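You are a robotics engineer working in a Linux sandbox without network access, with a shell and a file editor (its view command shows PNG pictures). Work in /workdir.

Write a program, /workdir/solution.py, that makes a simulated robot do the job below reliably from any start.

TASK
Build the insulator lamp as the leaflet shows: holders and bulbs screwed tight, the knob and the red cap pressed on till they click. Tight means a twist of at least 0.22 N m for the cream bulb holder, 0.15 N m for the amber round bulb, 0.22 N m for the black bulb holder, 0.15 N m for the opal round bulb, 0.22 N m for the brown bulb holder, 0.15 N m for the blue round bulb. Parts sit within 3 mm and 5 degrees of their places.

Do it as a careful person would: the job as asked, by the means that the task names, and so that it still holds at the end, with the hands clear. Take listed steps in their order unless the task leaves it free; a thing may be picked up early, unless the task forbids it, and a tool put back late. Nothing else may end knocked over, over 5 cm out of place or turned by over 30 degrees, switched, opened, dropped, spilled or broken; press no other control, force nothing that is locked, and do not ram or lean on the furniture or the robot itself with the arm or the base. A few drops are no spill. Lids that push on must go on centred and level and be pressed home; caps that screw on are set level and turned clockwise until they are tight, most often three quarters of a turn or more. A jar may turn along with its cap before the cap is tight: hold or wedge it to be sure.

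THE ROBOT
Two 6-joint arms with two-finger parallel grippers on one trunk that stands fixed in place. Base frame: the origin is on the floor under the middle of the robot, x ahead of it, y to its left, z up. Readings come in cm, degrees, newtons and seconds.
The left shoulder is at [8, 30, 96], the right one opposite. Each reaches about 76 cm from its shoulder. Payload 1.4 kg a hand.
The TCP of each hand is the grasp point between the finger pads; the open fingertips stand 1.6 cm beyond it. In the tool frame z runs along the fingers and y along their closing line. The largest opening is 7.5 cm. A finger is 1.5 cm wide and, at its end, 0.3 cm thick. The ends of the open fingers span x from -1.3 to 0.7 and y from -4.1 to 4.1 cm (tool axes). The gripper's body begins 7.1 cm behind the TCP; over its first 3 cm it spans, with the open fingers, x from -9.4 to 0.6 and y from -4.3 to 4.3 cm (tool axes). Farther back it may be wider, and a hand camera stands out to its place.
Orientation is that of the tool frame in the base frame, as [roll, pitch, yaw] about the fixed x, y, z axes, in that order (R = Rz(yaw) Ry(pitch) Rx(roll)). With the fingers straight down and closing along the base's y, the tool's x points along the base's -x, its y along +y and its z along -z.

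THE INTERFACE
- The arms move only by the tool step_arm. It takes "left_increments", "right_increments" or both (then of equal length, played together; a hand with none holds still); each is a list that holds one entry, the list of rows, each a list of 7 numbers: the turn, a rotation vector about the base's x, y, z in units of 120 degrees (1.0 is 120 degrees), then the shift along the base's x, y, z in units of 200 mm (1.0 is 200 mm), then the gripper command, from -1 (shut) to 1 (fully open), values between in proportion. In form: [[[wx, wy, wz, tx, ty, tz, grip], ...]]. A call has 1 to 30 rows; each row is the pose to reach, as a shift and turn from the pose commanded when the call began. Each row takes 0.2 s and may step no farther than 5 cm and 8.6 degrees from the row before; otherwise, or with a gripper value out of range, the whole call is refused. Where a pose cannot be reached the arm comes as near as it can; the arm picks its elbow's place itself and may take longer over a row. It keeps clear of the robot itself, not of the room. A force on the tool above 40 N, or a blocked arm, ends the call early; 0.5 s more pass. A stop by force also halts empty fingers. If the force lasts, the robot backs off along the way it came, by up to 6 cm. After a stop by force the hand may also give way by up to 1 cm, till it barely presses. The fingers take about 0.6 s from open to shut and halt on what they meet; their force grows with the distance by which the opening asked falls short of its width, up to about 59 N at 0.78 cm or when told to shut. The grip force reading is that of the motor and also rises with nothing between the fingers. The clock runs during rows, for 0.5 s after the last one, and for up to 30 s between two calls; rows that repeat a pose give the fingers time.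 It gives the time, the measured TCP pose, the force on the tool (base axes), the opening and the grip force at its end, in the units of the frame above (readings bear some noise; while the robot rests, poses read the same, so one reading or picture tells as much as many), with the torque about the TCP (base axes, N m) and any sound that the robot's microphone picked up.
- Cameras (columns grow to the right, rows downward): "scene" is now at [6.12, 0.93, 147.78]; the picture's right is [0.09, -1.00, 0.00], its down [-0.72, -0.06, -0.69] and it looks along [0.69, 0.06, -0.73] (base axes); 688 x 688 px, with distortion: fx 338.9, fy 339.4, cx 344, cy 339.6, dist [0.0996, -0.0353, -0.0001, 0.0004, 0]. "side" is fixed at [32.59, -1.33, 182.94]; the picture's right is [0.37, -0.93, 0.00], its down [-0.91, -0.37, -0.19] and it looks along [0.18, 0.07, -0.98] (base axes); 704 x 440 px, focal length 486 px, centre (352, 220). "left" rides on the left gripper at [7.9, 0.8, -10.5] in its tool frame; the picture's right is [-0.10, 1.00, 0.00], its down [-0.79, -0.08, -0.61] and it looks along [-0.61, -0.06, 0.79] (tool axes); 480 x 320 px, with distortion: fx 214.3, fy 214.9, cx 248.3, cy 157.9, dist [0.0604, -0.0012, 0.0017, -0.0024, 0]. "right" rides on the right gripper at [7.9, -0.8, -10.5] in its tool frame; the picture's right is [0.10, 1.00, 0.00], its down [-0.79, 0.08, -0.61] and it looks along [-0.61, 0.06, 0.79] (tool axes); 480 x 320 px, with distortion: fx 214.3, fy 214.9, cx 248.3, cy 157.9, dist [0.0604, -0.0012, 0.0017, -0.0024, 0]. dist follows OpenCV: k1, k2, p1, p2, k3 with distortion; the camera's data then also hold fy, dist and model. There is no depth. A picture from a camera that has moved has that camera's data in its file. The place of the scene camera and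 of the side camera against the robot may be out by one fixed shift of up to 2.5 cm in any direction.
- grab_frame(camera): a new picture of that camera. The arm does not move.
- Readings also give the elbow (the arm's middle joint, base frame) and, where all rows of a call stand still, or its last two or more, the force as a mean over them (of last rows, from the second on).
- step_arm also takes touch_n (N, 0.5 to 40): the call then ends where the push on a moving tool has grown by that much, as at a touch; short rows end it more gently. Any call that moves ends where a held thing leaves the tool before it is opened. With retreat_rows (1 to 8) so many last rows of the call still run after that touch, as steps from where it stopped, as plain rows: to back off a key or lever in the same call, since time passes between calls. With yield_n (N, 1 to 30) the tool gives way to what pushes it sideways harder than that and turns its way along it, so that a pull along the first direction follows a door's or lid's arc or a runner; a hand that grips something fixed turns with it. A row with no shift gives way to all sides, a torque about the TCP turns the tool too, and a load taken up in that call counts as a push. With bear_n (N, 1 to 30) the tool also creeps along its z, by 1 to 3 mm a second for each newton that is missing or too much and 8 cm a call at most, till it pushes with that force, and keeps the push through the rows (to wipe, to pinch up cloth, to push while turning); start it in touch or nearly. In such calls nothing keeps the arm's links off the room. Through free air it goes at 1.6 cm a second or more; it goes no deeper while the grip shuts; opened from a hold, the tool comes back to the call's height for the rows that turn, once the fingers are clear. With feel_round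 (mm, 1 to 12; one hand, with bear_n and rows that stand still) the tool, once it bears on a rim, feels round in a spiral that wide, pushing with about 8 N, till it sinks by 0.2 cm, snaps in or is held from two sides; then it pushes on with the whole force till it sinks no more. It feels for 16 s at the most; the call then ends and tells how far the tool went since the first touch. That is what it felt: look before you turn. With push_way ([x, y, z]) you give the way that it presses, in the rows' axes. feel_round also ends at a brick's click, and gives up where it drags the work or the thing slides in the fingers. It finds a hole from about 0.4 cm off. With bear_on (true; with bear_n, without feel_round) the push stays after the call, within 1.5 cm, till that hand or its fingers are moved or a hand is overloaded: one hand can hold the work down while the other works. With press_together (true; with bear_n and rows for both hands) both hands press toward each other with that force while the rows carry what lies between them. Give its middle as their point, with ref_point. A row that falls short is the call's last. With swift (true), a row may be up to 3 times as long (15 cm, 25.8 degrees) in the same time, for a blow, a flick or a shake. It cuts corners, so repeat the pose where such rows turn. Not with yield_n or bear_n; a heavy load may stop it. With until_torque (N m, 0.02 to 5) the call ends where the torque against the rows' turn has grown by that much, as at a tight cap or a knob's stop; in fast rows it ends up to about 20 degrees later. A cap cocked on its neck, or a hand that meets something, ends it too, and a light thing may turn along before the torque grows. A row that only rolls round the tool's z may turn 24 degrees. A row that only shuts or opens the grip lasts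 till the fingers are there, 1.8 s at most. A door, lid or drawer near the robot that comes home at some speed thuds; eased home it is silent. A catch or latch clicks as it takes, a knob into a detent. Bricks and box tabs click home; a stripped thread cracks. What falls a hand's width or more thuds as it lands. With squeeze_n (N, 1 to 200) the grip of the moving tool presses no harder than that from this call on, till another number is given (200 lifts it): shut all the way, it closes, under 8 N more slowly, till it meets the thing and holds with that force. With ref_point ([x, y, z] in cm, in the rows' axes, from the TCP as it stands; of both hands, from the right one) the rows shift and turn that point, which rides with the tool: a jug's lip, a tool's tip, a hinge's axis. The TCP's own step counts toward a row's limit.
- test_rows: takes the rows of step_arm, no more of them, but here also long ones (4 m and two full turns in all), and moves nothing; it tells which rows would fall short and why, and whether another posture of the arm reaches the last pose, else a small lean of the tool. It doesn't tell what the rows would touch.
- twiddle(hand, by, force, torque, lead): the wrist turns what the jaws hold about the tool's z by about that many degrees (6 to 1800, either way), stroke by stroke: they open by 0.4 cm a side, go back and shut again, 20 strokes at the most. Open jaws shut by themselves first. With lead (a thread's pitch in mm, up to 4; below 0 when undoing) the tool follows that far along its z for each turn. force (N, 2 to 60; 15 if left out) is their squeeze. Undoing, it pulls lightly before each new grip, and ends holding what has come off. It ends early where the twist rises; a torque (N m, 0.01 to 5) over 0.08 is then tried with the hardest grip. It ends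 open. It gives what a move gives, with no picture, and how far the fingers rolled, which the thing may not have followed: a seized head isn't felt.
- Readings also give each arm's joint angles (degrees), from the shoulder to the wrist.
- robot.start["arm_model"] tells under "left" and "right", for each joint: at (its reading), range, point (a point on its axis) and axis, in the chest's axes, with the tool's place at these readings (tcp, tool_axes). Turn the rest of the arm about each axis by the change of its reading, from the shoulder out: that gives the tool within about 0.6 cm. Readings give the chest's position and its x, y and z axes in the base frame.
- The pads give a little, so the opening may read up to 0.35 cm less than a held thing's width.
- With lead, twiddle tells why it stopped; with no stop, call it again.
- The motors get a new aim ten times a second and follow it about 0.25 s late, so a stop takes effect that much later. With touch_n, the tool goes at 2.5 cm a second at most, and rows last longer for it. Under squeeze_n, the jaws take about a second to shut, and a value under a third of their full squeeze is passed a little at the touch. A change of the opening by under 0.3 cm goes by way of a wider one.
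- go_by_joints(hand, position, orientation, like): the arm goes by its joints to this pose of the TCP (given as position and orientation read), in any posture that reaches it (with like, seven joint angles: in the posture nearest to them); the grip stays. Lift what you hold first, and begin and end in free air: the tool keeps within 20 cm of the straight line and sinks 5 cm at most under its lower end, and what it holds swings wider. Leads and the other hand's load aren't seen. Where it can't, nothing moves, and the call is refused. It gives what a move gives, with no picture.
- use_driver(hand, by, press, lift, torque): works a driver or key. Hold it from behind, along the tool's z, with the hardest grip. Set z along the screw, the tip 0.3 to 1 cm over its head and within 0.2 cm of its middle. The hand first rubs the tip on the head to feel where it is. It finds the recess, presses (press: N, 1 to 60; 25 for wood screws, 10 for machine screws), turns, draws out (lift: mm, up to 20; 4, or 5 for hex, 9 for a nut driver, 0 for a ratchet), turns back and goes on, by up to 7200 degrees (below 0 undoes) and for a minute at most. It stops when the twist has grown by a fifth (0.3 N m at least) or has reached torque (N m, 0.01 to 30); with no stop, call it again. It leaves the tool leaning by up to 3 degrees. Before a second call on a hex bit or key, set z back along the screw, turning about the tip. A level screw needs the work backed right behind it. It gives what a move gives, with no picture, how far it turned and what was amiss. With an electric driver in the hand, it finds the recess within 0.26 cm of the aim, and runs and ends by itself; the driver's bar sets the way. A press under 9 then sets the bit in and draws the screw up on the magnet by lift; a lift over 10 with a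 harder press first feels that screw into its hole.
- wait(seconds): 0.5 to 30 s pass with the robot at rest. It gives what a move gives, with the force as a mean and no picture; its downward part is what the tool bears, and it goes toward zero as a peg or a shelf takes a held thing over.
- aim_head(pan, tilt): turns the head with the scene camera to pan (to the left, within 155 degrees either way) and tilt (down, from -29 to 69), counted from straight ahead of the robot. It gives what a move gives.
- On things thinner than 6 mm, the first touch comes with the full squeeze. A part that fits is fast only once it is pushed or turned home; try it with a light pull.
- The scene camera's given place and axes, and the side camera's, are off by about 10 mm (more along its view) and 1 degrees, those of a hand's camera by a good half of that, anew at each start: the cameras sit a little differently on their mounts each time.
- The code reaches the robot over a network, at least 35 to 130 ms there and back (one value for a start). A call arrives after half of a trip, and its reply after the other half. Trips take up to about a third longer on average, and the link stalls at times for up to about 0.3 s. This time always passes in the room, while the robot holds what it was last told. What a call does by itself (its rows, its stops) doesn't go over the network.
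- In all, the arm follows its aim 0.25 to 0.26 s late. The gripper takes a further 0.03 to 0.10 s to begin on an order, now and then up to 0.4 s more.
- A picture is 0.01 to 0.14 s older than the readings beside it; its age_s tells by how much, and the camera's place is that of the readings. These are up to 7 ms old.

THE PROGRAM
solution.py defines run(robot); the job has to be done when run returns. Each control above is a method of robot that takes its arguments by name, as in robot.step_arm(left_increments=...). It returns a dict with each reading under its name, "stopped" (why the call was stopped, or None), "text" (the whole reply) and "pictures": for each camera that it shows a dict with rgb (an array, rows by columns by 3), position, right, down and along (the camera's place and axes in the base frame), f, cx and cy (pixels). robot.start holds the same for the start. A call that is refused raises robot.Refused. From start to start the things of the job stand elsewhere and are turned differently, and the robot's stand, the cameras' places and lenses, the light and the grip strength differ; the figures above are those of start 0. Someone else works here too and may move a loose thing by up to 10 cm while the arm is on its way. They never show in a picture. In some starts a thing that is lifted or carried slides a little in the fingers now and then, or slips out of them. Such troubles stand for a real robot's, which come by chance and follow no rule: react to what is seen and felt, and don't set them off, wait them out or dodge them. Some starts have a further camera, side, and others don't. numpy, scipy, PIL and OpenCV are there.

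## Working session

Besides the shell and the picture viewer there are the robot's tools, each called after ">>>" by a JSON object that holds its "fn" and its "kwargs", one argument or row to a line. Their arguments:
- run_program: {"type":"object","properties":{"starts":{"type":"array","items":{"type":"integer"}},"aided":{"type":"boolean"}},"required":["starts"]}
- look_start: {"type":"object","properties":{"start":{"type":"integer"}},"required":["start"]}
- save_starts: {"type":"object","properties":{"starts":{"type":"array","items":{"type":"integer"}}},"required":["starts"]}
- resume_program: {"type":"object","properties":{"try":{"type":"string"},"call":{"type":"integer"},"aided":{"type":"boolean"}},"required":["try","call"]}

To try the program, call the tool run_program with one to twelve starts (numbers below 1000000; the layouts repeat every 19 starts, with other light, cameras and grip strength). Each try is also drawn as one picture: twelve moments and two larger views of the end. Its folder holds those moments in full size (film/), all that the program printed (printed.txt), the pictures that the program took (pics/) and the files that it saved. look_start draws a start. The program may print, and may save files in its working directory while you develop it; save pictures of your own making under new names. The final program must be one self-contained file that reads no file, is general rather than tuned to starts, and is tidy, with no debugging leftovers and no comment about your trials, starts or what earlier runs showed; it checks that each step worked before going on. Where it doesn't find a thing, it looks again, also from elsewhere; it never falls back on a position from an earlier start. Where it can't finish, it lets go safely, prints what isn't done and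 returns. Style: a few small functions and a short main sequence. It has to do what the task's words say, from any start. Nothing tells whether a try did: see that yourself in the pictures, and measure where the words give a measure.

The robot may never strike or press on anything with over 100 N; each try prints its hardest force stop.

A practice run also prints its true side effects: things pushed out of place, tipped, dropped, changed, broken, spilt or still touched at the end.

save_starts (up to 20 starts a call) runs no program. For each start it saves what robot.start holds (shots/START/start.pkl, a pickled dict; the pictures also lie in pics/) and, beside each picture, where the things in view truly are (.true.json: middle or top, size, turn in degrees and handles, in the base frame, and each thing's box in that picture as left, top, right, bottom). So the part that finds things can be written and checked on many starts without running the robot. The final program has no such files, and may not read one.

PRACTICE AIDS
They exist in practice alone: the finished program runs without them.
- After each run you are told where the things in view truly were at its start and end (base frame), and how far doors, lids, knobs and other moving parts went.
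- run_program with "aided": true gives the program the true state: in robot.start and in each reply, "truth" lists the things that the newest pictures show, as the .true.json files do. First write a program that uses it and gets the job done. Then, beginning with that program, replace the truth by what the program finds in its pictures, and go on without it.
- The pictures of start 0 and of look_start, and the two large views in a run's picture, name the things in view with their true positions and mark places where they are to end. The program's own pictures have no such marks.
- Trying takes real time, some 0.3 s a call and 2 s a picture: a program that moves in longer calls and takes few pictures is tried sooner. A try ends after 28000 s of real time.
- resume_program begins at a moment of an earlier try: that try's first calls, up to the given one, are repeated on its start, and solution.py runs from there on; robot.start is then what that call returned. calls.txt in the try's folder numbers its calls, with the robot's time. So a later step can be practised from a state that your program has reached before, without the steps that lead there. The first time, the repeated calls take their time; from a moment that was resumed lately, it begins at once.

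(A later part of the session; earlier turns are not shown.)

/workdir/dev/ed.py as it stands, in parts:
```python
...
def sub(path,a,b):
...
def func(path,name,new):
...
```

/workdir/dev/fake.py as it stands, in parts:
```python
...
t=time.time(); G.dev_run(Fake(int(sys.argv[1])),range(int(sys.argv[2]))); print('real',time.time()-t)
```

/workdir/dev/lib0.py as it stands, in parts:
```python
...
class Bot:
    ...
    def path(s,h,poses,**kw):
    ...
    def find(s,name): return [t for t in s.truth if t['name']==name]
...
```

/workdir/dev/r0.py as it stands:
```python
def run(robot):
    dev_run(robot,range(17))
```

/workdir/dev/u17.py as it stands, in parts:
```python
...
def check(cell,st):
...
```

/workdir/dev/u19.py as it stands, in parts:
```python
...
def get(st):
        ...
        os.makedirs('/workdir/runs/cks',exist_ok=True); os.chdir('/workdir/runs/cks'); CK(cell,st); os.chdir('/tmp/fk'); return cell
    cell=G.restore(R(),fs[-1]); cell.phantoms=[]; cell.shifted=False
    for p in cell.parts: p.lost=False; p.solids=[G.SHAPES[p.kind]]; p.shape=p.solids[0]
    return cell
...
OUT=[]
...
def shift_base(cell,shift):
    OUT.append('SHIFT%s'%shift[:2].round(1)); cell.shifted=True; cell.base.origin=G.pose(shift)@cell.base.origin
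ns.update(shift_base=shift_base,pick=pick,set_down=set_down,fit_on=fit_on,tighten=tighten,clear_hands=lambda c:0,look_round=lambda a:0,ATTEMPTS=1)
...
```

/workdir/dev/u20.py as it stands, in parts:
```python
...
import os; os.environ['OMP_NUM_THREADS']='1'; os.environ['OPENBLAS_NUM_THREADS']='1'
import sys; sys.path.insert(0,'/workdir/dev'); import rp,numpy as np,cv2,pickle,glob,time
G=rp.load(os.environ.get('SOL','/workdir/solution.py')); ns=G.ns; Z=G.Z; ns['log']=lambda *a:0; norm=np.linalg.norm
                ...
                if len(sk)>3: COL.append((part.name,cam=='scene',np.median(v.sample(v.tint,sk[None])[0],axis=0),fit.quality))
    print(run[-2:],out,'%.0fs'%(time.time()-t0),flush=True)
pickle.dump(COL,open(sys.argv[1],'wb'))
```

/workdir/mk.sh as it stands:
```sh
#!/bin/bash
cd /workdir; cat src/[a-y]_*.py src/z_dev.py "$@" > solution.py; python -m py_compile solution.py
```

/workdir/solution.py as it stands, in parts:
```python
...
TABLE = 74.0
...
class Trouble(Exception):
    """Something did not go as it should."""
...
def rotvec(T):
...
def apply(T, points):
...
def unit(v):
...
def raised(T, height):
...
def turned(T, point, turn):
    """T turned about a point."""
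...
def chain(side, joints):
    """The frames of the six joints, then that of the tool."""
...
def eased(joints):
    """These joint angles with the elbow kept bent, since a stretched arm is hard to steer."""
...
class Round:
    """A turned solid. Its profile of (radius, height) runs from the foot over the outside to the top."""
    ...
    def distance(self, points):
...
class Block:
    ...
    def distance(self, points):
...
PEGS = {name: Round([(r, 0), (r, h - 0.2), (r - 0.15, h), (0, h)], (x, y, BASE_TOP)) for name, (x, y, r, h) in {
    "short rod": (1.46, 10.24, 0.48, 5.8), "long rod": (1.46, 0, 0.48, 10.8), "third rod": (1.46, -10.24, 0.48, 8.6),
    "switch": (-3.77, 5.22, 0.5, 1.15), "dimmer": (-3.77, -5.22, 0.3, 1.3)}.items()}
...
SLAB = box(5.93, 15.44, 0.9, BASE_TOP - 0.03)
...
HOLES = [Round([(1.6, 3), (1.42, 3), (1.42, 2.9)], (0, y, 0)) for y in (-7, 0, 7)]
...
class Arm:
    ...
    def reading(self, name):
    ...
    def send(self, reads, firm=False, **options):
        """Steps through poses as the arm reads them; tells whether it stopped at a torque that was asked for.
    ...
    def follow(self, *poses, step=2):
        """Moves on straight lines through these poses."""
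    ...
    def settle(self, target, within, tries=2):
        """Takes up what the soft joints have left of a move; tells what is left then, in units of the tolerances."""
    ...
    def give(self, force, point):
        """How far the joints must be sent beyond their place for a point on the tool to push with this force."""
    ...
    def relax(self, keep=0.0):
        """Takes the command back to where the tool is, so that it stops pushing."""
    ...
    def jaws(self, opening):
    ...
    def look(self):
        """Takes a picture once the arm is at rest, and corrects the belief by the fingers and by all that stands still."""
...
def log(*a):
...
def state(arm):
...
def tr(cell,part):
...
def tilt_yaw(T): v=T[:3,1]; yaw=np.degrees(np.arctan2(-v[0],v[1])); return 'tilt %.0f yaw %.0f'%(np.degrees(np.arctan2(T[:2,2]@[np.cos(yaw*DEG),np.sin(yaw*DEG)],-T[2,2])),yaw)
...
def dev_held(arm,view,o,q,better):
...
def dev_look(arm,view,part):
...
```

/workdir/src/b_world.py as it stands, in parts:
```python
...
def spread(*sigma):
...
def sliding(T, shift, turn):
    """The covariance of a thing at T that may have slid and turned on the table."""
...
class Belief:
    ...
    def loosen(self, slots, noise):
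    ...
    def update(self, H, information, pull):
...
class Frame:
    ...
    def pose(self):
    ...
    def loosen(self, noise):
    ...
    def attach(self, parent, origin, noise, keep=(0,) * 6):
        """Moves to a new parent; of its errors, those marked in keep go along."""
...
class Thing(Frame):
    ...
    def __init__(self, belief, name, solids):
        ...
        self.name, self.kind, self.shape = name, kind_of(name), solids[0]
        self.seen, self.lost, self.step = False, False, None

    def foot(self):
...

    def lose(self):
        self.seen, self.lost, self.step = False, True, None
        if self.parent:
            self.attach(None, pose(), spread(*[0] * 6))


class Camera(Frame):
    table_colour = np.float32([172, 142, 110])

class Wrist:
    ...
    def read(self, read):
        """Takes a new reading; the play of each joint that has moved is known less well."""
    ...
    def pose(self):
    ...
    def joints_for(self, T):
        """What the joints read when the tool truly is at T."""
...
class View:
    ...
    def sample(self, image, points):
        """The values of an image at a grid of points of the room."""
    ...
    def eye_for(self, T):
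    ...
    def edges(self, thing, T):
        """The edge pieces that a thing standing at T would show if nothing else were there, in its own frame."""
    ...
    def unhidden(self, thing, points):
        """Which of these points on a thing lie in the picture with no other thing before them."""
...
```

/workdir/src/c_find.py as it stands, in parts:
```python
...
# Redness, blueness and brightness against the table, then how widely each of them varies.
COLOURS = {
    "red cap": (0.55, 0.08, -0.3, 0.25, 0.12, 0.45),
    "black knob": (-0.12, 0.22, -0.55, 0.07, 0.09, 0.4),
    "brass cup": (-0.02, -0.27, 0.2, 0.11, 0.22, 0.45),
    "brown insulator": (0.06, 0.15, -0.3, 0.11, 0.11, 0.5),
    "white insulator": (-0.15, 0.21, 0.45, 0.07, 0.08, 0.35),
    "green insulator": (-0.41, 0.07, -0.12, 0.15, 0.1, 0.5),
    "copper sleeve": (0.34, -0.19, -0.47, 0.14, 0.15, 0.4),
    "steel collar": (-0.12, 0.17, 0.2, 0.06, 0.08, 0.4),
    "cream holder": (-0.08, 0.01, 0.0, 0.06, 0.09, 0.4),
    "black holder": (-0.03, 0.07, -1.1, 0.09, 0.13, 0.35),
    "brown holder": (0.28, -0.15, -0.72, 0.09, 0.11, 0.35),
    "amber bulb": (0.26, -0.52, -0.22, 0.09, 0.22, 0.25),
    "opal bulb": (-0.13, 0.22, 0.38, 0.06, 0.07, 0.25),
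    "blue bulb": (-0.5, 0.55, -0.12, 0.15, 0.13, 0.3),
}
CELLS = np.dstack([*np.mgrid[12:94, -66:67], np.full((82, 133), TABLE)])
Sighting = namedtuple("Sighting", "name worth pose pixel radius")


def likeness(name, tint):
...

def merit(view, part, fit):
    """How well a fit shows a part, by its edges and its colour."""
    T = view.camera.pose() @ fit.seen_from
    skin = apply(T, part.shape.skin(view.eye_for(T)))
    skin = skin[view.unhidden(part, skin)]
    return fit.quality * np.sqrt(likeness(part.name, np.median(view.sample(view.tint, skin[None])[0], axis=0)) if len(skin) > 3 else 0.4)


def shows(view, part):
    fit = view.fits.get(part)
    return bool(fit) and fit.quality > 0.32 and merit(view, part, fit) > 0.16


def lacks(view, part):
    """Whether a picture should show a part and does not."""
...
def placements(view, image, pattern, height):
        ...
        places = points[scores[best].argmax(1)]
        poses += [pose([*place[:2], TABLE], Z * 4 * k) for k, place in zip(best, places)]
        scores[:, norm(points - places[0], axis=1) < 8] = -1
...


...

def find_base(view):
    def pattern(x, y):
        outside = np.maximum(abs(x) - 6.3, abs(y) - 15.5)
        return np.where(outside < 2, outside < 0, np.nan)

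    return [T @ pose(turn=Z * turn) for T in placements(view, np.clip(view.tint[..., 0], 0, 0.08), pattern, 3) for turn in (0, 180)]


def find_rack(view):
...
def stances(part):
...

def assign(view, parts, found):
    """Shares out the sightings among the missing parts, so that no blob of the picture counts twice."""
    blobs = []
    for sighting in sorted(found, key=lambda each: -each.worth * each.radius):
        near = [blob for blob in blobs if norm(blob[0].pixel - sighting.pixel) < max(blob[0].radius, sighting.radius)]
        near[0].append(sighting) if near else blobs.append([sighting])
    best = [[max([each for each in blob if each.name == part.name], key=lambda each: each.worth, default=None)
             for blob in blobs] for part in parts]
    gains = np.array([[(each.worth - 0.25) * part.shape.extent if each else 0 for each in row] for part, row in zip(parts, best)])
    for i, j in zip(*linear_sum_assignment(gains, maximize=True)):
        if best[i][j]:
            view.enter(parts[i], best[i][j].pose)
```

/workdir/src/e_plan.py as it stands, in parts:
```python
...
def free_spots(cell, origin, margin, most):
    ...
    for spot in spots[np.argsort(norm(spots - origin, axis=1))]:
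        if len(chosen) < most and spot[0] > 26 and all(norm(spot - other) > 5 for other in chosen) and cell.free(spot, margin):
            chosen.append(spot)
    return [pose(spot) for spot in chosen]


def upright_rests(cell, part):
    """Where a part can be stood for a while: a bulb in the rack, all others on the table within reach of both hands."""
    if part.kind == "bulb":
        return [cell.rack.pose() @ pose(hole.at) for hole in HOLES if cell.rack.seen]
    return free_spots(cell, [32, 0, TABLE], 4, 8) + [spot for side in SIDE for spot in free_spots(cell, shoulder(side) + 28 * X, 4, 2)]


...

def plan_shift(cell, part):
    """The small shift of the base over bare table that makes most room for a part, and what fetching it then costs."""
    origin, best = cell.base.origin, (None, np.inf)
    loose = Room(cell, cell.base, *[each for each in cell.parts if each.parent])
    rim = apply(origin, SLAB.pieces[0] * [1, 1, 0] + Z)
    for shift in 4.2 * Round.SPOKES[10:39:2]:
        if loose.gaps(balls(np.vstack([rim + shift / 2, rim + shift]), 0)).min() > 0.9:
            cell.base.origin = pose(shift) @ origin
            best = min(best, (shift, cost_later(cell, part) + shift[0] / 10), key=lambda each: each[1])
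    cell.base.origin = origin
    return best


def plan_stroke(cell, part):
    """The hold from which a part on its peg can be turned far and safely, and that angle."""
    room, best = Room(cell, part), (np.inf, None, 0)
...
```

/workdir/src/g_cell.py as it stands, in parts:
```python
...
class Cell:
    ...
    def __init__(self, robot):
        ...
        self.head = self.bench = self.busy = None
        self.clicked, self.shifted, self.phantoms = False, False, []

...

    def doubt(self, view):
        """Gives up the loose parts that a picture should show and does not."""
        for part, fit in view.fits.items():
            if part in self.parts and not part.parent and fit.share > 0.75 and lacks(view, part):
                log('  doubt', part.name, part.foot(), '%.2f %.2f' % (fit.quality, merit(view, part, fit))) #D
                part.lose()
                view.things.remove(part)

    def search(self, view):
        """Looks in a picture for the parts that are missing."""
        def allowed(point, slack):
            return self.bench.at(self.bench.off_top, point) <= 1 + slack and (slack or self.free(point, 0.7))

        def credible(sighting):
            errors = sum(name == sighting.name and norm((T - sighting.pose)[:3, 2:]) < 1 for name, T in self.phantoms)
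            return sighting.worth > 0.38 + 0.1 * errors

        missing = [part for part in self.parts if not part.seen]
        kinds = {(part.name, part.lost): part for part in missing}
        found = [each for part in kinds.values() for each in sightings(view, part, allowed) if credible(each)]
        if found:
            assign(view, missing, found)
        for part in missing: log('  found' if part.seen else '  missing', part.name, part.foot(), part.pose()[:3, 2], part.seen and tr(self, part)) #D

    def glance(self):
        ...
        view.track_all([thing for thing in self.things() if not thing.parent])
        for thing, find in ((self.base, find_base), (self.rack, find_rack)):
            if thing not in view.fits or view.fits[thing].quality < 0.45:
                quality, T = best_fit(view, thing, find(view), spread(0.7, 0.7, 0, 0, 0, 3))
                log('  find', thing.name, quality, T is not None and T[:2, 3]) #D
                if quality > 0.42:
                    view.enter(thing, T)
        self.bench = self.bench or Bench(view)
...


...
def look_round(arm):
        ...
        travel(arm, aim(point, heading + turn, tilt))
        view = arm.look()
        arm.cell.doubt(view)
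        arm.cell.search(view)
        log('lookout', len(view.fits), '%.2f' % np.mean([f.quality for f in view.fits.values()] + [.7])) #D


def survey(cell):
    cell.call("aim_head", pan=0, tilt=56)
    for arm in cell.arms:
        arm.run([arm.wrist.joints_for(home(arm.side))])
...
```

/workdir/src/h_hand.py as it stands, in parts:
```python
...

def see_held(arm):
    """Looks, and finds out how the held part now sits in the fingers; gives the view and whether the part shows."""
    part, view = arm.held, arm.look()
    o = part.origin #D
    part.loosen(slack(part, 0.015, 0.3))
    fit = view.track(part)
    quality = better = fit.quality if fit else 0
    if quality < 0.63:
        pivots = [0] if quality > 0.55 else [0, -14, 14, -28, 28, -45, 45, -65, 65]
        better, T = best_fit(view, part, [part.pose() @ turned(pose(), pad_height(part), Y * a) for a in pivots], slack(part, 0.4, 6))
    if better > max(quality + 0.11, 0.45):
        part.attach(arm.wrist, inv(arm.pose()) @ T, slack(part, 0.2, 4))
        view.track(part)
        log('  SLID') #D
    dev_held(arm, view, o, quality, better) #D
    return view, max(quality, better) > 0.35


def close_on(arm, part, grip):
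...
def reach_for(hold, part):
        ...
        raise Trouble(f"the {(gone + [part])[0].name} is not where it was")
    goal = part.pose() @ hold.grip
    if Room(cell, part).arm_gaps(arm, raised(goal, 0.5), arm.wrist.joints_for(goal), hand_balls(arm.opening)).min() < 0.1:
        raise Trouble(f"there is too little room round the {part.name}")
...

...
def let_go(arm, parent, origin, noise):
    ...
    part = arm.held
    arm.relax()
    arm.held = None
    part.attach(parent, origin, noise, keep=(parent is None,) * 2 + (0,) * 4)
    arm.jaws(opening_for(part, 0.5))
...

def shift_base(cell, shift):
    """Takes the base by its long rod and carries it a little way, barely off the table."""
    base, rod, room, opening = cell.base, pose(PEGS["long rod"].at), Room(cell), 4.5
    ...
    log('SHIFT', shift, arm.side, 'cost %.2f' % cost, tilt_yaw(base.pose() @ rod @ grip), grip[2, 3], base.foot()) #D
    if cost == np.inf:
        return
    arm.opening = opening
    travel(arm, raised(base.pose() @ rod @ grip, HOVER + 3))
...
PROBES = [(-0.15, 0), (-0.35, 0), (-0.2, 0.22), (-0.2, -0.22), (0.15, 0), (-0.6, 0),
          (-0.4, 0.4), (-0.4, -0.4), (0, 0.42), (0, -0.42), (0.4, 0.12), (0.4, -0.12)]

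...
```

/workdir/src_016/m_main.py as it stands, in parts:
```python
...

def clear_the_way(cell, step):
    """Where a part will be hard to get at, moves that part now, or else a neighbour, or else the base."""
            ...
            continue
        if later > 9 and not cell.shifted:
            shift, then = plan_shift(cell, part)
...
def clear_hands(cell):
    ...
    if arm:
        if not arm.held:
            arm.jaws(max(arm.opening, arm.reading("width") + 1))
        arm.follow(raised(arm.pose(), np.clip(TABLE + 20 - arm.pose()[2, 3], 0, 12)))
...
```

```bash
cd /workdir; cat > /tmp/e5.py <<'EOF'
import sys,re; sys.path.insert(0,'/workdir/dev')
from ed import *
p='/workdir/src/c_find.py'; s=open(p).read(); a=s.index('COLOURS = {'); b=s.index('CELLS = ')
open(p,'w').write(s[:a]+'''COLOURS = {
    "table": (0, 0, -0.05, 0.02, 0.04, 0.17),
    "red cap": (0.68, 0.1, -0.45, 0.3, 0.12, 0.45),
    "black knob": (-0.11, 0.23, -0.65, 0.06, 0.08, 0.4),
    "brass cup": (-0.02, -0.2, 0.18, 0.12, 0.24, 0.45),
    "brown insulator": (0.06, 0.14, -0.38, 0.1, 0.08, 0.45),
    "white insulator": (-0.13, 0.2, 0.35, 0.06, 0.07, 0.35),
    "green insulator": (-0.36, 0.06, -0.25, 0.15, 0.1, 0.5),
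    "copper sleeve": (0.3, -0.14, -0.42, 0.15, 0.15, 0.48),
    "steel collar": (-0.1, 0.17, 0.15, 0.07, 0.1, 0.45),
    "cream holder": (-0.08, 0.03, 0.1, 0.04, 0.06, 0.3),
    "black holder": (-0.03, 0.09, -1.05, 0.07, 0.1, 0.35),
    "brown holder": (0.27, -0.12, -0.67, 0.09, 0.1, 0.3),
    "amber bulb": (0.26, -0.52, -0.26, 0.09, 0.2, 0.25),
    "opal bulb": (-0.13, 0.21, 0.33, 0.06, 0.07, 0.25),
    "blue bulb": (-0.48, 0.55, -0.18, 0.15, 0.13, 0.3),
}
# The share of its outline that a part of each kind shows as clear edges.
CRISPNESS = {"cap": 0.9, "knob": 0.95, "cup": 0.8, "collar": 0.82, "sleeve": 0.78, "bulb": 0.85, "insulator": 0.72, "holder": 0.67}
'''+s[b:])
func('c_find.py','merit','''
def merit(view, part, fit):
    """How well a fit shows a part, by its edges and its colour; about 1 where it shows clearly."""
    T = view.camera.pose() @ fit.seen_from
    skin = apply(T, part.shape.skin(view.eye_for(T)))
    skin, colour = skin[view.unhidden(part, skin)], 0.4
    if len(skin) > 3:
        tints = view.sample(view.tint, skin[None])[0]
        colour = likeness(part.name, np.median(tints, axis=0)) * (1 - likeness("table", tints).mean())
    return fit.quality / CRISPNESS[part.kind] * np.sqrt(colour)
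''')
func('c_find.py','shows','''
def shows(view, part):
    """Whether a picture shows a part; it takes more while a loose part has never been seen clearly."""
    fit = view.fits.get(part)
    return bool(fit) and fit.quality > 0.32 and merit(view, part, fit) > (0.22 if part.sure or part.parent else 0.45)
''')
func('c_find.py','find_base','''
def find_base(view):
    def pattern(x, y):
        outside = np.maximum(abs(x) - 6.3, abs(y) - 15.5)
        return np.where(outside < 2, outside < 0, np.nan)

    return placements(view, np.clip(view.tint[..., 0], 0, 0.08), pattern, 3)
''')
sub('c_find.py','poses += [pose([*place[:2], TABLE], Z * 4 * k) for k, place in zip(best, places)]','poses += [pose([*place[:2], TABLE], Z * (4 * k + turn)) for k, place in zip(best, places) for turn in (0, 180)]')
func('c_find.py','sightings','''
def sightings(view, part, allowed, hints):
    """Where a picture may show a part: anywhere that is allowed, or at one of the hinted poses."""
    for T in [T for stance in stances(part) for T in scan(view, part, stance, allowed)] + hints:
        fit = view.fit(part, T, sliding(T, 0.35, 12))
        if fit and fit.share > 0.5:
            worth = merit(view, part, fit) * min(1, 0.5 + 0.6 * fit.share) * (1 if T[2, 2] > 0.9 else 0.85)
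            yield Sighting(part.name, worth, view.camera.pose() @ fit.seen_from, fit.pixels.mean(0), np.ptp(fit.pixels, axis=0).min() / 2)
''')
func('c_find.py','assign','''
def assign(view, parts, found):
    """Shares out the sightings among the missing parts, so that no blob of the picture counts twice."""
    def gain(part, sighting):
        strayed = np.tanh(norm((sighting.pose - part.last_seen)[:2, 3]) / 40) if part.last_seen is not None else 0
        return (sighting.worth - 0.33 - 0.2 * strayed) * part.shape.extent

    blobs = []
    for sighting in sorted(found, key=lambda each: -each.worth * each.radius):
        near = [blob for blob in blobs if norm(blob[0].pixel - sighting.pixel) < max(blob[0].radius, sighting.radius)]
        near[0].append(sighting) if near else blobs.append([sighting])
    best = [[max([each for each in blob if each.name == part.name], key=lambda each: each.worth, default=None)
             for blob in blobs] for part in parts]
    gains = np.array([[gain(part, each) if each else 0 for each in row] for part, row in zip(parts, best)])
    for i, j in zip(*linear_sum_assignment(gains, maximize=True)):
        if best[i][j]:
            view.enter(parts[i], best[i][j].pose)
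            parts[i].sure = best[i][j].worth > 0.8
''')
sub('b_world.py','self.seen, self.lost, self.step = False, False, None','self.seen, self.sure, self.lost, self.last_seen, self.step = False, False, False, None, None')
func('b_world.py','lose','''
    def lose(self):
        if self.sure:
            self.last_seen = self.pose()
        self.seen, self.sure, self.lost, self.step = False, False, True, None
        if self.parent:
            self.attach(None, pose(), spread(*[0] * 6))
''')
sub('g_cell.py','self.clicked, self.shifted, self.phantoms = False, False, []','self.clicked, self.phantoms, self.shifts, self.site = False, [], 0, pose()')
func('g_cell.py','doubt','''
    def doubt(self, view):
        """Gives up the loose parts that a picture should show and does not, and notes those that show clearly."""
        for part, fit in view.fits.items():
            if part in self.parts and not part.parent and fit.share > 0.75:
                part.sure = part.sure or merit(view, part, fit) > 0.8
                if lacks(view, part):
                    log('  doubt', part.name, part.foot(), '%.2f %.2f' % (fit.quality, merit(view, part, fit))) #D
                    part.lose()
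                    view.things.remove(part)
''')
sub('g_cell.py','return sighting.worth > 0.38 + 0.1 * errors','return sighting.worth > 0.56 + 0.12 * errors')
sub('g_cell.py','found = [each for part in kinds.values() for each in sightings(view, part, allowed) if credible(each)]','''found = [each for part in kinds.values()
                 for each in sightings(view, part, allowed, sockets(self) * (part.kind == "bulb")) if credible(each)]''')
sub('g_cell.py','''            if thing not in view.fits or view.fits[thing].quality < 0.45:
                quality, T = best_fit(view, thing, find(view), spread(0.7, 0.7, 0, 0, 0, 3))
                log('  find', thing.name, quality, T is not None and T[:2, 3]) #D
                if quality > 0.42:
''','''            tracked = view.fits[thing].quality if thing in view.fits else 0
            if tracked < 0.65:
                poses = [T for T in find(view) if not thing.seen or T[:2, 0] @ thing.pose()[:2, 0] > 0]
                quality, T = best_fit(view, thing, poses, spread(0.7, 0.7, 0, 0, 0, 3))
                log('  find', thing.name, '%.2f %.2f' % (tracked, quality), T is not None and T[:2, 3], thing.foot()) #D
                if quality > max(0.42, tracked + 0.06):
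''')
# planning
sub('e_plan.py','''        if len(chosen) < most and spot[0] > 26 and all(norm(spot - other) > 5 for other in chosen) and cell.free(spot, margin):
            chosen.append(spot)
''','''        if len(chosen) < most and spot[0] > 26 and all(norm(spot - other) > 5 for other in chosen):
            if cell.free(spot, margin) and SLAB.distance(apply(inv(cell.site), spot + 2 * Z)) > margin:
                chosen.append(spot)
''')
sub('e_plan.py','''def upright_rests(cell, part):''','''def sockets(cell):
    """The poses of bulbs that stand in the rack."""
    return [cell.rack.pose() @ pose(hole.at + 0.5 * Z) for hole in HOLES if cell.rack.seen]


def upright_rests(cell, part):''')
sub('e_plan.py','return [cell.rack.pose() @ pose(hole.at) for hole in HOLES if cell.rack.seen]','return sockets(cell)')
func('e_plan.py','plan_shift','''
def plan_shift(cell, part):
    """The shift of the base over bare table that best makes room for a part, and what fetching that part then costs."""
    origin, best = cell.base.origin, (None, np.inf)
    loose = Room(cell, cell.base, *[each for each in cell.parts if each.parent])
    rim = balls(apply(origin, SLAB.pieces[0] * [1, 1, 0]), 0)
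    wanted = np.minimum(loose.gaps(rim) - 0.2, 1.5)
    for shift in np.vstack([length * Round.SPOKES[10:39:2] for length in (4, 7)]):
        if all((loose.gaps(rim + [*shift * share, 0]) > wanted).all() for share in (0.3, 0.6, 1)):
            cell.base.origin = pose(shift) @ origin
            cost = Ways(cell, part, Room(cell, part)).costs_at(part.pose()).min() + norm(shift) / 5 - shift[0] / 10
            best = min(best, (shift, cost), key=lambda each: each[1])
    cell.base.origin = origin
    return best
''')
# hand
func('h_hand.py','see_held','''
def see_held(arm):
    """Looks, and finds out how the held part now sits in the fingers; gives the view and whether the part shows."""
    part, view = arm.held, arm.look()
    o = part.origin #D
    part.loosen(slack(part, 0.015, 0.3))
    fit, pads = view.track(part), pad_height(part)
    quality = better = fit.quality if fit else 0
    if fit and fit.share > 0.2 and quality < 0.63:
        pivots = [0] if quality > 0.55 else [0, -14, 14, -28, 28, -45, 45, -65, 65]
        better, T = best_fit(view, part, [part.pose() @ turned(pose(), pads, Y * a) for a in pivots], slack(part, 0.4, 6))
        if better > 0.45 and better > quality + 0.09 + norm(apply(inv(part.pose()) @ T, pads)[:2]) ** 2 / 4:
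            part.attach(arm.wrist, inv(arm.pose()) @ T, slack(part, 0.2, 4))
            view.track(part)
            log('  SLID') #D
    dev_held(arm, view, o, quality, better) #D
    return view, max(quality, better) > 0.35
''')
sub('h_hand.py','''    view = arm.look()
    dev_look(arm, view, part) #D
    gone =''','''    view = arm.look()
    if not part.parent and part in view.fits and view.fits[part].quality < 0.55:
        quality, T = best_fit(view, part, [part.pose()], sliding(part.pose(), 1, 10))
        if quality > view.fits[part].quality + 0.12:
            log('  refit %.2f %.2f' % (view.fits[part].quality, quality), (T - part.pose())[:3, 3]) #D
            view.enter(part, T)
            view.fits[part] = view.track(part)
    dev_look(arm, view, part) #D
    gone =''')
sub('h_hand.py','''    goal = part.pose() @ hold.grip
    if Room''','''    part.sure, goal = True, part.pose() @ hold.grip
    if Room''')
sub('h_hand.py','''          (-0.4, 0.4), (-0.4, -0.4), (0, 0.42), (0, -0.42), (0.4, 0.12), (0.4, -0.12)]''','''          (-0.4, 0.4), (-0.4, -0.4), (0, 0.42), (0, -0.42), (-0.9, 0.12), (-0.9, -0.15), (0.4, 0.12), (0.4, -0.12)]''')
func('h_hand.py','shift_base','''
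def drag(arm, way):
    """Pulls what the hand grips over the table, bearing a part of its weight; tells how far it came."""
    start, lead = arm.pose(), np.zeros(3)
    for _ in range(25):
        arm.send([chain(arm.side, eased(arm.wrist.joints_for(pose(lead) @ start) + arm.give(7 * Z, arm.pose()[:3, 3])))[-1]], firm=True)
        left = (way - (arm.pose() - start)[:3, 3]) * [1, 1, 0]
        log('   drag', lead, (arm.pose() - start)[:3, 3], rotvec(arm.pose() @ inv(start)), state(arm)) #D
        if norm(left) < 0.4 or norm(arm.reading("force")) > 25:
            break
        lead += unit(left) * min(0.7 * norm(left), 1.3)
    arm.relax()
    return (arm.pose() - start)[:3, 3] * [1, 1, 0]


def shift_base(cell, goal):
    """Takes the base by its long rod and slides it to a place nearby."""
    base, rod, room, opening = cell.base, pose(PEGS["long rod"].at), Room(cell), 4.5
    holds = [(best_hold(room, arm, opening, base.pose() @ rod, grip), extra) for arm in cell.arms for grip, extra in grips("rod", range(0, 60, 5))]
    (cost, arm, grip), _ = min(holds, key=lambda each: each[0].cost + each[1])
    log('SHIFT', goal - base.foot(), arm.side, 'cost %.2f' % cost, tilt_yaw(base.pose() @ rod @ grip), grip[2, 3], base.foot()) #D
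    if cost == np.inf:
        raise Trouble("no hand can take the base")
    arm.opening = opening
    travel(arm, raised(base.pose() @ rod @ grip, HOVER + 3))
    base.loosen(sliding(base.pose(), 0.3, 1))
    see_base(arm, arm.look())
    come_down(arm, base.pose() @ rod @ grip)
    arm.look()
    arm.settle(base.pose() @ rod @ grip, 0.2)
    if abs(arm.jaws(0) - 2 * PEGS["long rod"].radius) > 0.5:
        raise Trouble("the fingers did not shut on the long rod")
    base.origin = pose(drag(arm, goal - base.foot())) @ base.origin
    base.loosen(sliding(base.pose(), 0.7, 4))
    arm.jaws(opening)
    arm.follow(raised(arm.pose(), HOVER + 3))
    cell.glance()
    log('   base now', base.foot(), rotvec(base.pose()), tr(cell, base)) #D
    if norm(goal - base.foot()) > 1.3:
        raise Trouble("the base did not get to its place")
''')
sub('m_main.py','''def clear_the_way(cell, step):''','''def fetch_from_behind(cell, part, shift):
    """Slides the base out of the way of a part, stands that part in a handier place and slides the base back."""
    cell.shifts, cell.site = cell.shifts + 1, cell.base.pose()
    if persist(cell, shift_base, cell.site[:3, 3] + shift):
        persist(cell, move_aside, part, 12)
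    persist(cell, shift_base, cell.site[:3, 3])


def clear_the_way(cell, step):''')
sub('m_main.py','if later > 9 and not cell.shifted:','if later > 9 and cell.shifts < 3:')
sub('m_main.py','shift_base(cell, shift)\n','fetch_from_behind(cell, part, shift)\n')
sub('m_main.py','''        if cost == np.inf:
            raise Trouble(f"no hand can fetch the {step.name}")''','''        if cost == np.inf:
            cell.drop(part)
            raise Trouble(f"no hand can fetch the {step.name}")''')
sub('m_main.py','''        if not arm.held:
            arm.jaws(''','''        arm.relax()
        if not arm.held:
            arm.jaws(''')
EOF
python /tmp/e5.py; ./mk.sh dev/r0.py; cp solution.py /tmp/sol_d.py
python - <<'EOF'
p='/workdir/dev/u19.py'; s=open(p).read()
s=s.replace("cell.shifted=False\n","cell.shifts=0; cell.site=G.pose()\n").replace("p.lost=False;","p.lost=False; p.sure=True; p.last_seen=None;")
s=s.replace("OUT.append('SHIFT%s'%shift[:2].round(1)); cell.shifted=True; cell.base.origin=G.pose(shift)@cell.base.origin","shift=shift-cell.base.foot(); OUT.append('SHIFT%s'%shift[:2].round(1)); cell.base.origin=G.pose(shift)@cell.base.origin")
open(p,'w').write(s)
EOF
(SOL=/tmp/sol_d.py python dev/u19.py 32 31 24 30 28 29 33 34 35 36 37 > /tmp/u19c.txt 2>&1 &); SOL=/tmp/sol_d.py timeout 560 python dev/u20.py /tmp/c1.pkl 39 40 41 42 43 44 45 46 49 50 51 57 29 30 31 32 33 34 35 36 37 38 21 23 25; cat /tmp/u19c.txt | cut -c1-800
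```

```text
39  #4[] 9s
40  #4[] 11s
41  #4[] 8s
42  #4[] 8s
43  #4[] 10s
44  #4[] 10s
45  #4[('white insulator', [63.0, 21.0]), ('black holder', [46.0, -44.0]), ('amber bulb', [50.0, -33.0]), ('opal bulb', [69.0, -22.0]), ('blue bulb', [68.0, -46.0])] #6[] #12[('white insulator', None)] #19[] 17s
46  #4[] 9s
49  #4[] 9s
50  #4[] 11s
51  #4[] 9s
57  #4[] 12s
29  #4[] 13s
30  #4[] 8s
31  #4[] 8s
32  #4[] 8s
33  #4[('copper sleeve', None)] #6[] 8s
34  #4[] 8s
35  #4[] 8s
36  #4[('white insulator', [50.0, -53.0])] 11s
37  #4[] 8s
38  #4[] 8s
21  #4[('copper sleeve', None)] #6[] 10s
23  #4[] 9s
25  #4[] 9s
32 13 [58.  5.] cap L30:1.3=3.8 | kno R35:1.0=1.7 | cup L35:1.3=1.5 | cup L50:1.8=1.6 | cup L50:5.5[58. 25.]=2.0 | SHIFT[-4.9  4.9] | hol R65:5.9[73. -1.]>[38.  8.] | SHIFT[ 4.9 -4.9] | ins L40:0.0=0.1 | ins L50:0.0=0.2 | sle R40:0.3=1.3 | col R50:1.6=2.3 | ins L55:0.1=0.4 | ins L45:0.1=0.4 | hol L40:0.1=0.2(L50,110,3.3) | hol L45:0.1=0.6(L70,100,3.7) | hol R40:0.2=0.6(R70,110,3.6) | bul R30:0.0>[ 58. -17.] | bul L65:0.7=0.1(L70,110,3.4) | bul R70:3.4=0.2(L80,100,3.8) | bul R50:0.0=0.4(R70,110,3.6) 57s
31 12 [54.  5.] SHIFT[-2.   3.5] | col R50:4.5[64.  2.]>[38. 26.] | SHIFT[ 2.  -3.5] | cap L30:1.2=3.7 | kno R30:0.9=1.6 | cup L30:1.3=1.3 | cup L50:1.5=1.5 | cup L50:1.9=1.7 | ins L30:0.0=0.2 | ins L40:0.1=0.3 | sle R35:0.3=1.0 | col L40:1.6=1.9 | ins L50:0.1=0.2 | ins L40:0.2=0.3 | hol L35:0.1=0.2(L50,120,3.0) | hol R45:0.4=0.4(L60,100,3.5) | hol R35:0.0=0.2(R60,120,3.3) | bul L55:0.4=0.1(L50,110,3.2) | bul R55:0.6=0.3(L70,100,3.6) | bul R45:0.3=0.2(R60,110,3.4) 53s
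24 5 [57.  1.] bul R45:0.2>[ 58. -36.] | cap R35:1.7=4.1 | kno L35:1.0=1.8 | cup L30:1.3=1.6 | cup R50:1.4=1.6 | cup L50:1.4=1.9 | ins L35:0.0=0.2 | ins L55:0.3=0.1 | sle R35:0.3=1.1 | col L40:1.4=2.3 | ins L55:0.6=0.3 | ins L45:0.0=0.3 | hol R65:3.6=0.3(L50,110,3.3) | hol R45:0.0=0.5(R70,100,3.9) | hol R65:2.9=0.1(R60,120,3.3) | bul R60:0.5=0.9(L60,100,3.5) | bul R50:0.2=0.7(L70,90,4.0) | bul R40:0.0=0.5(R60,110,3.5) 47s
30 11 [53. 10.] cap R45:1.4=4.2 | kno L30:0.9=1.5 | cup L30:1.3=1.3 | cup L50:1.4=1.6 | cup L35:1.4=1.9 | ins L30:0.0=0.1 | ins L35:0.0=0.3 | sle L30:3.7=3.4 | col L30:1.3=1.8 | ins L50:0.3=0.1 | ins L40:0.3=0.1 | hol L50:0.8=0.1(L40,130,2.6) | hol L45:0.5=0.1(L50,110,3.1) | hol R40:0.1=0.4(R60,110,3.5) | bul R45:0.2>[ 53. -13.] | bul L45:0.5=0.1(L40,120,2.8) | bul R60:0.5=0.5(L60,100,3.3) | bul R45:0.0=0.5(R70,110,3.5) 34s
```

```bash
cd /workdir; cat > /tmp/e6.py <<'EOF'
import sys,re; sys.path.insert(0,'/workdir/dev')
from ed import *
sub('c_find.py','''    """Shares out the sightings among the missing parts, so that no blob of the picture counts twice."""''','''    """Shares out the sightings among missing and doubtful parts, so that no blob of the picture counts twice."""''')
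sub('c_find.py','return (sighting.worth - 0.33 - 0.2 * strayed) * part.shape.extent','return max(sighting.worth - (CLEAR if part.seen else 0.33 + 0.2 * strayed), 0) * part.shape.extent')
sub('c_find.py','        if best[i][j]:\n','        if gains[i, j]:\n')
sub('c_find.py','parts[i].sure = best[i][j].worth > 0.8','parts[i].sure = best[i][j].worth > CLEAR')
sub('c_find.py','CELLS = ','CLEAR = 0.78\nCELLS = ')
sub('g_cell.py','merit(view, part, fit) > 0.8','merit(view, part, fit) > CLEAR')
sub('g_cell.py','"""Looks in a picture for the parts that are missing."""','"""Looks in a picture for the parts that are missing or have not yet been seen clearly."""')
sub('g_cell.py','missing = [part for part in self.parts if not part.seen]','missing = [part for part in self.parts if not (part.sure or part.parent)]')
sub('g_cell.py',"log('  found' if part.seen else '  missing', part.name,","log(('  found' if part.sure else '  unsure') if part.seen else '  missing', part.name,")
EOF
python /tmp/e6.py; ./mk.sh dev/r0.py; cp solution.py /tmp/sol_e.py; sed -i "s/    print(run\[-2:\],out,/    print(run[-2:],out,[q.name for q in cell.parts if not q.sure],/" dev/u20.py; SOL=/tmp/sol_e.py timeout 560 python dev/u20.py /tmp/c1.pkl 36 45 39 40 41 42 43 44 46 49 50 51 57 29 30 31 32 33 34 35 37 38 21 23 25; tail -n +5 /tmp/u19c.txt | cut -c1-800
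```

```text
36  #4[('white insulator', [50.0, -53.0])] #10[] [] 14s
45  #4[('white insulator', [63.0, 21.0]), ('black holder', [46.0, -44.0]), ('amber bulb', [50.0, -33.0]), ('opal bulb', [69.0, -22.0]), ('blue bulb', [68.0, -46.0])] #6[] #12[('white insulator', None)] #19[] [] 24s
39  #4[] [] 8s
40  #4[] [] 7s
41  #4[] [] 11s
42  #4[] [] 9s
43  #4[] [] 7s
44  #4[] [] 8s
46  #4[] [] 10s
49  #4[] ['copper sleeve'] 12s
50  #4[] [] 10s
51  #4[] [] 7s
57  #4[] [] 8s
29  #4[] [] 9s
30  #4[] ['copper sleeve'] 11s
31  #4[] [] 9s
32  #4[] [] 7s
33  #4[('copper sleeve', None)] #6[] [] 8s
34  #4[] [] 8s
35  #4[] [] 9s
37  #4[] [] 10s
38  #4[] [] 7s
21  #4[('copper sleeve', None)] #6[] [] 9s
23  #4[] [] 9s
25  #4[] [] 8s
28 9 [43. -0.] hol R-10:0.2>[32.  0.] | cap R-25:4.6[ 23. -26.]=5.2 | kno R30:1.3=1.5 | cup L15:1.1=1.1 | cup R50:1.7=2.3 | cup L35:2.0=1.7 | ins L30:0.1=0.0 | ins L30:0.0=0.2 | sle R-20:1.5=1.3 | col R25:1.5=1.7 | ins R-25:1.7=0.7 | ins R35:0.1=0.1 | hol L30:0.1=0.1(L30,150,2.4) | hol L35:0.1=0.1(L40,120,2.9) | hol R30:0.0=0.1(R30,140,2.6) | bul R40:0.1=0.4(L30,140,2.6) | bul R35:0.0=0.3(L50,120,3.2) | bul R30:0.5=0.2(R40,110,3.0) 98s
29 10 [41. 18.] SHIFT[ 1.  -3.9] | cup L-35:5.1[21. 27.]>[38. 38.] | SHIFT[-1.   3.9] | cap L0:1.2=3.1 | kno R50:1.9=1.6 | cup L0:0.9=0.8 | cup R50:1.7=1.7 | cup L35:1.8=1.5 | ins L30:0.0=0.0 | ins L30:0.0=0.1 | sle L30:0.4=0.9 | col L5:1.0=1.4 | ins L30:0.0=0.0 | ins L30:0.3=0.0 | hol L60:4.2[ 24. -14.]=0.5(L30,150,2.1) | hol L45:0.6=0.1(L30,150,2.2) | hol L30:0.3=0.1(L20,150,2.3) | bul R45:0.2>[43. -7.] | bul L30:0.1=0.1(L30,150,2.2) | bul L45:0.4=0.1(L30,140,2.5) | bul R40:0.1=0.3(L20,130,2.9) 94s
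33 14 [55. -6.] cap R30:1.1=3.8 | kno R30:1.1=1.5 | cup L30:1.3=1.5 | cup L50:1.4=1.6 | cup R35:1.3=1.7 | ins L35:0.4=0.2 | ins L50:0.0=0.2 | sle R45:0.4=0.7 | col R40:1.4=1.8 | ins L55:0.1=0.7 | ins R40:0.0=0.2 | hol R45:0.8=0.5(L50,110,3.1) | hol R45:0.5=0.2(R60,110,3.5) | hol R30:0.0=0.3(R50,110,3.3) | bul R50:0.5=0.7(L60,110,3.2) | bul R45:0.3=0.5(R60,100,3.7) | bul R40:0.0=0.3(R60,110,3.5) 39s
34 15 [57.  0.] cap L30:1.3=3.7 | kno R30:1.2=1.6 | cup L30:1.5=1.3 | cup R50:1.5=1.6 | cup R35:1.5=1.9 | ins L30:0.0=0.2 | ins L45:0.0=0.3 | sle R35:1.5=1.1 | col R40:1.6=2.2 | ins L55:0.1=0.6 | ins L45:0.2=0.3 | hol L35:0.3=0.2(L50,120,2.9) | hol R45:0.4=0.4(R70,110,3.8) | hol R40:0.1=0.3(R60,100,3.6) | bul R60:0.4=0.5(L60,120,3.0) | bul R50:0.2=0.6(R70,100,3.8) | bul R45:0.1=0.3(R70,100,3.7) 47s
```

```bash
cd /workdir; cat > dev/r.py <<'EOF'
def run(robot):
    b=[t['centre'][:2] for t in robot.start['truth'] if 'base' in t['name']][0]
    for at,steps in {(48.3,-1.6):(11,14),(57,0):(12,15)}.items():
        if norm(np.array(at)-b)<0.7: DROP.update({k:1 for k in steps})
    dev_run(robot,range(17))
EOF
./mk.sh dev/r0.py; timeout 500 python dev/fake.py 24 17 2>&1 | tail -5; grep -c . /tmp/fk/dbg.txt; grep -E "TROUBLE|Error|FAILED|END" /tmp/fk/dbg.txt | head; tail -n +9 /tmp/u19c.txt | cut -c1-800
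```

```text
real 53.90534162521362
403
END 879.2000000000045 real 54
Trouble: the red cap is nowhere to be seen
35 16 [53. -1.] FAILED red cap | kno R30:0.9=1.5 | cup L30:1.3=1.3 | cup L50:1.8=1.5 | cup L50:1.9=1.9 | ins L30:0.0=0.2 | ins L45:0.1=0.3 | sle R30:0.2=1.1 | col R40:1.8=1.8 | ins L55:0.1=0.4 | ins L50:0.2=0.1 | hol R45:0.1=0.5(L50,120,2.9) | hol R40:0.4=0.3(R60,110,3.5) | hol R35:0.6=0.2(R40,110,3.2) | bul R50:0.3=0.7(L60,120,3.1) | bul L50:0.0=0.4(R60,100,3.7) | bul R40:0.0=0.2(R60,110,3.4) 38s
36 17 [51. 13.] cap L0:1.1=3.3 | kno L30:0.9=1.5 | cup L25:1.3=1.2 | cup R50:1.4=1.8 | cup L35:1.9=1.7 | ins L30:0.0=0.0 | ins L30:0.0=0.2 | sle L35:0.4=1.1 | col L30:1.5=1.7 | ins L35:0.1=0.2 | ins L30:0.0=0.2 | hol L45:0.5=0.1(L40,140,2.4) | hol R50:0.1=0.7(L50,120,2.8) | hol L45:0.6=0.2(R60,110,3.5) | bul L40:0.3=0.1(L40,130,2.6) | bul R60:0.1=0.4(L50,110,3.1) | bul R45:0.0=0.4(R70,110,3.5) 44s
```

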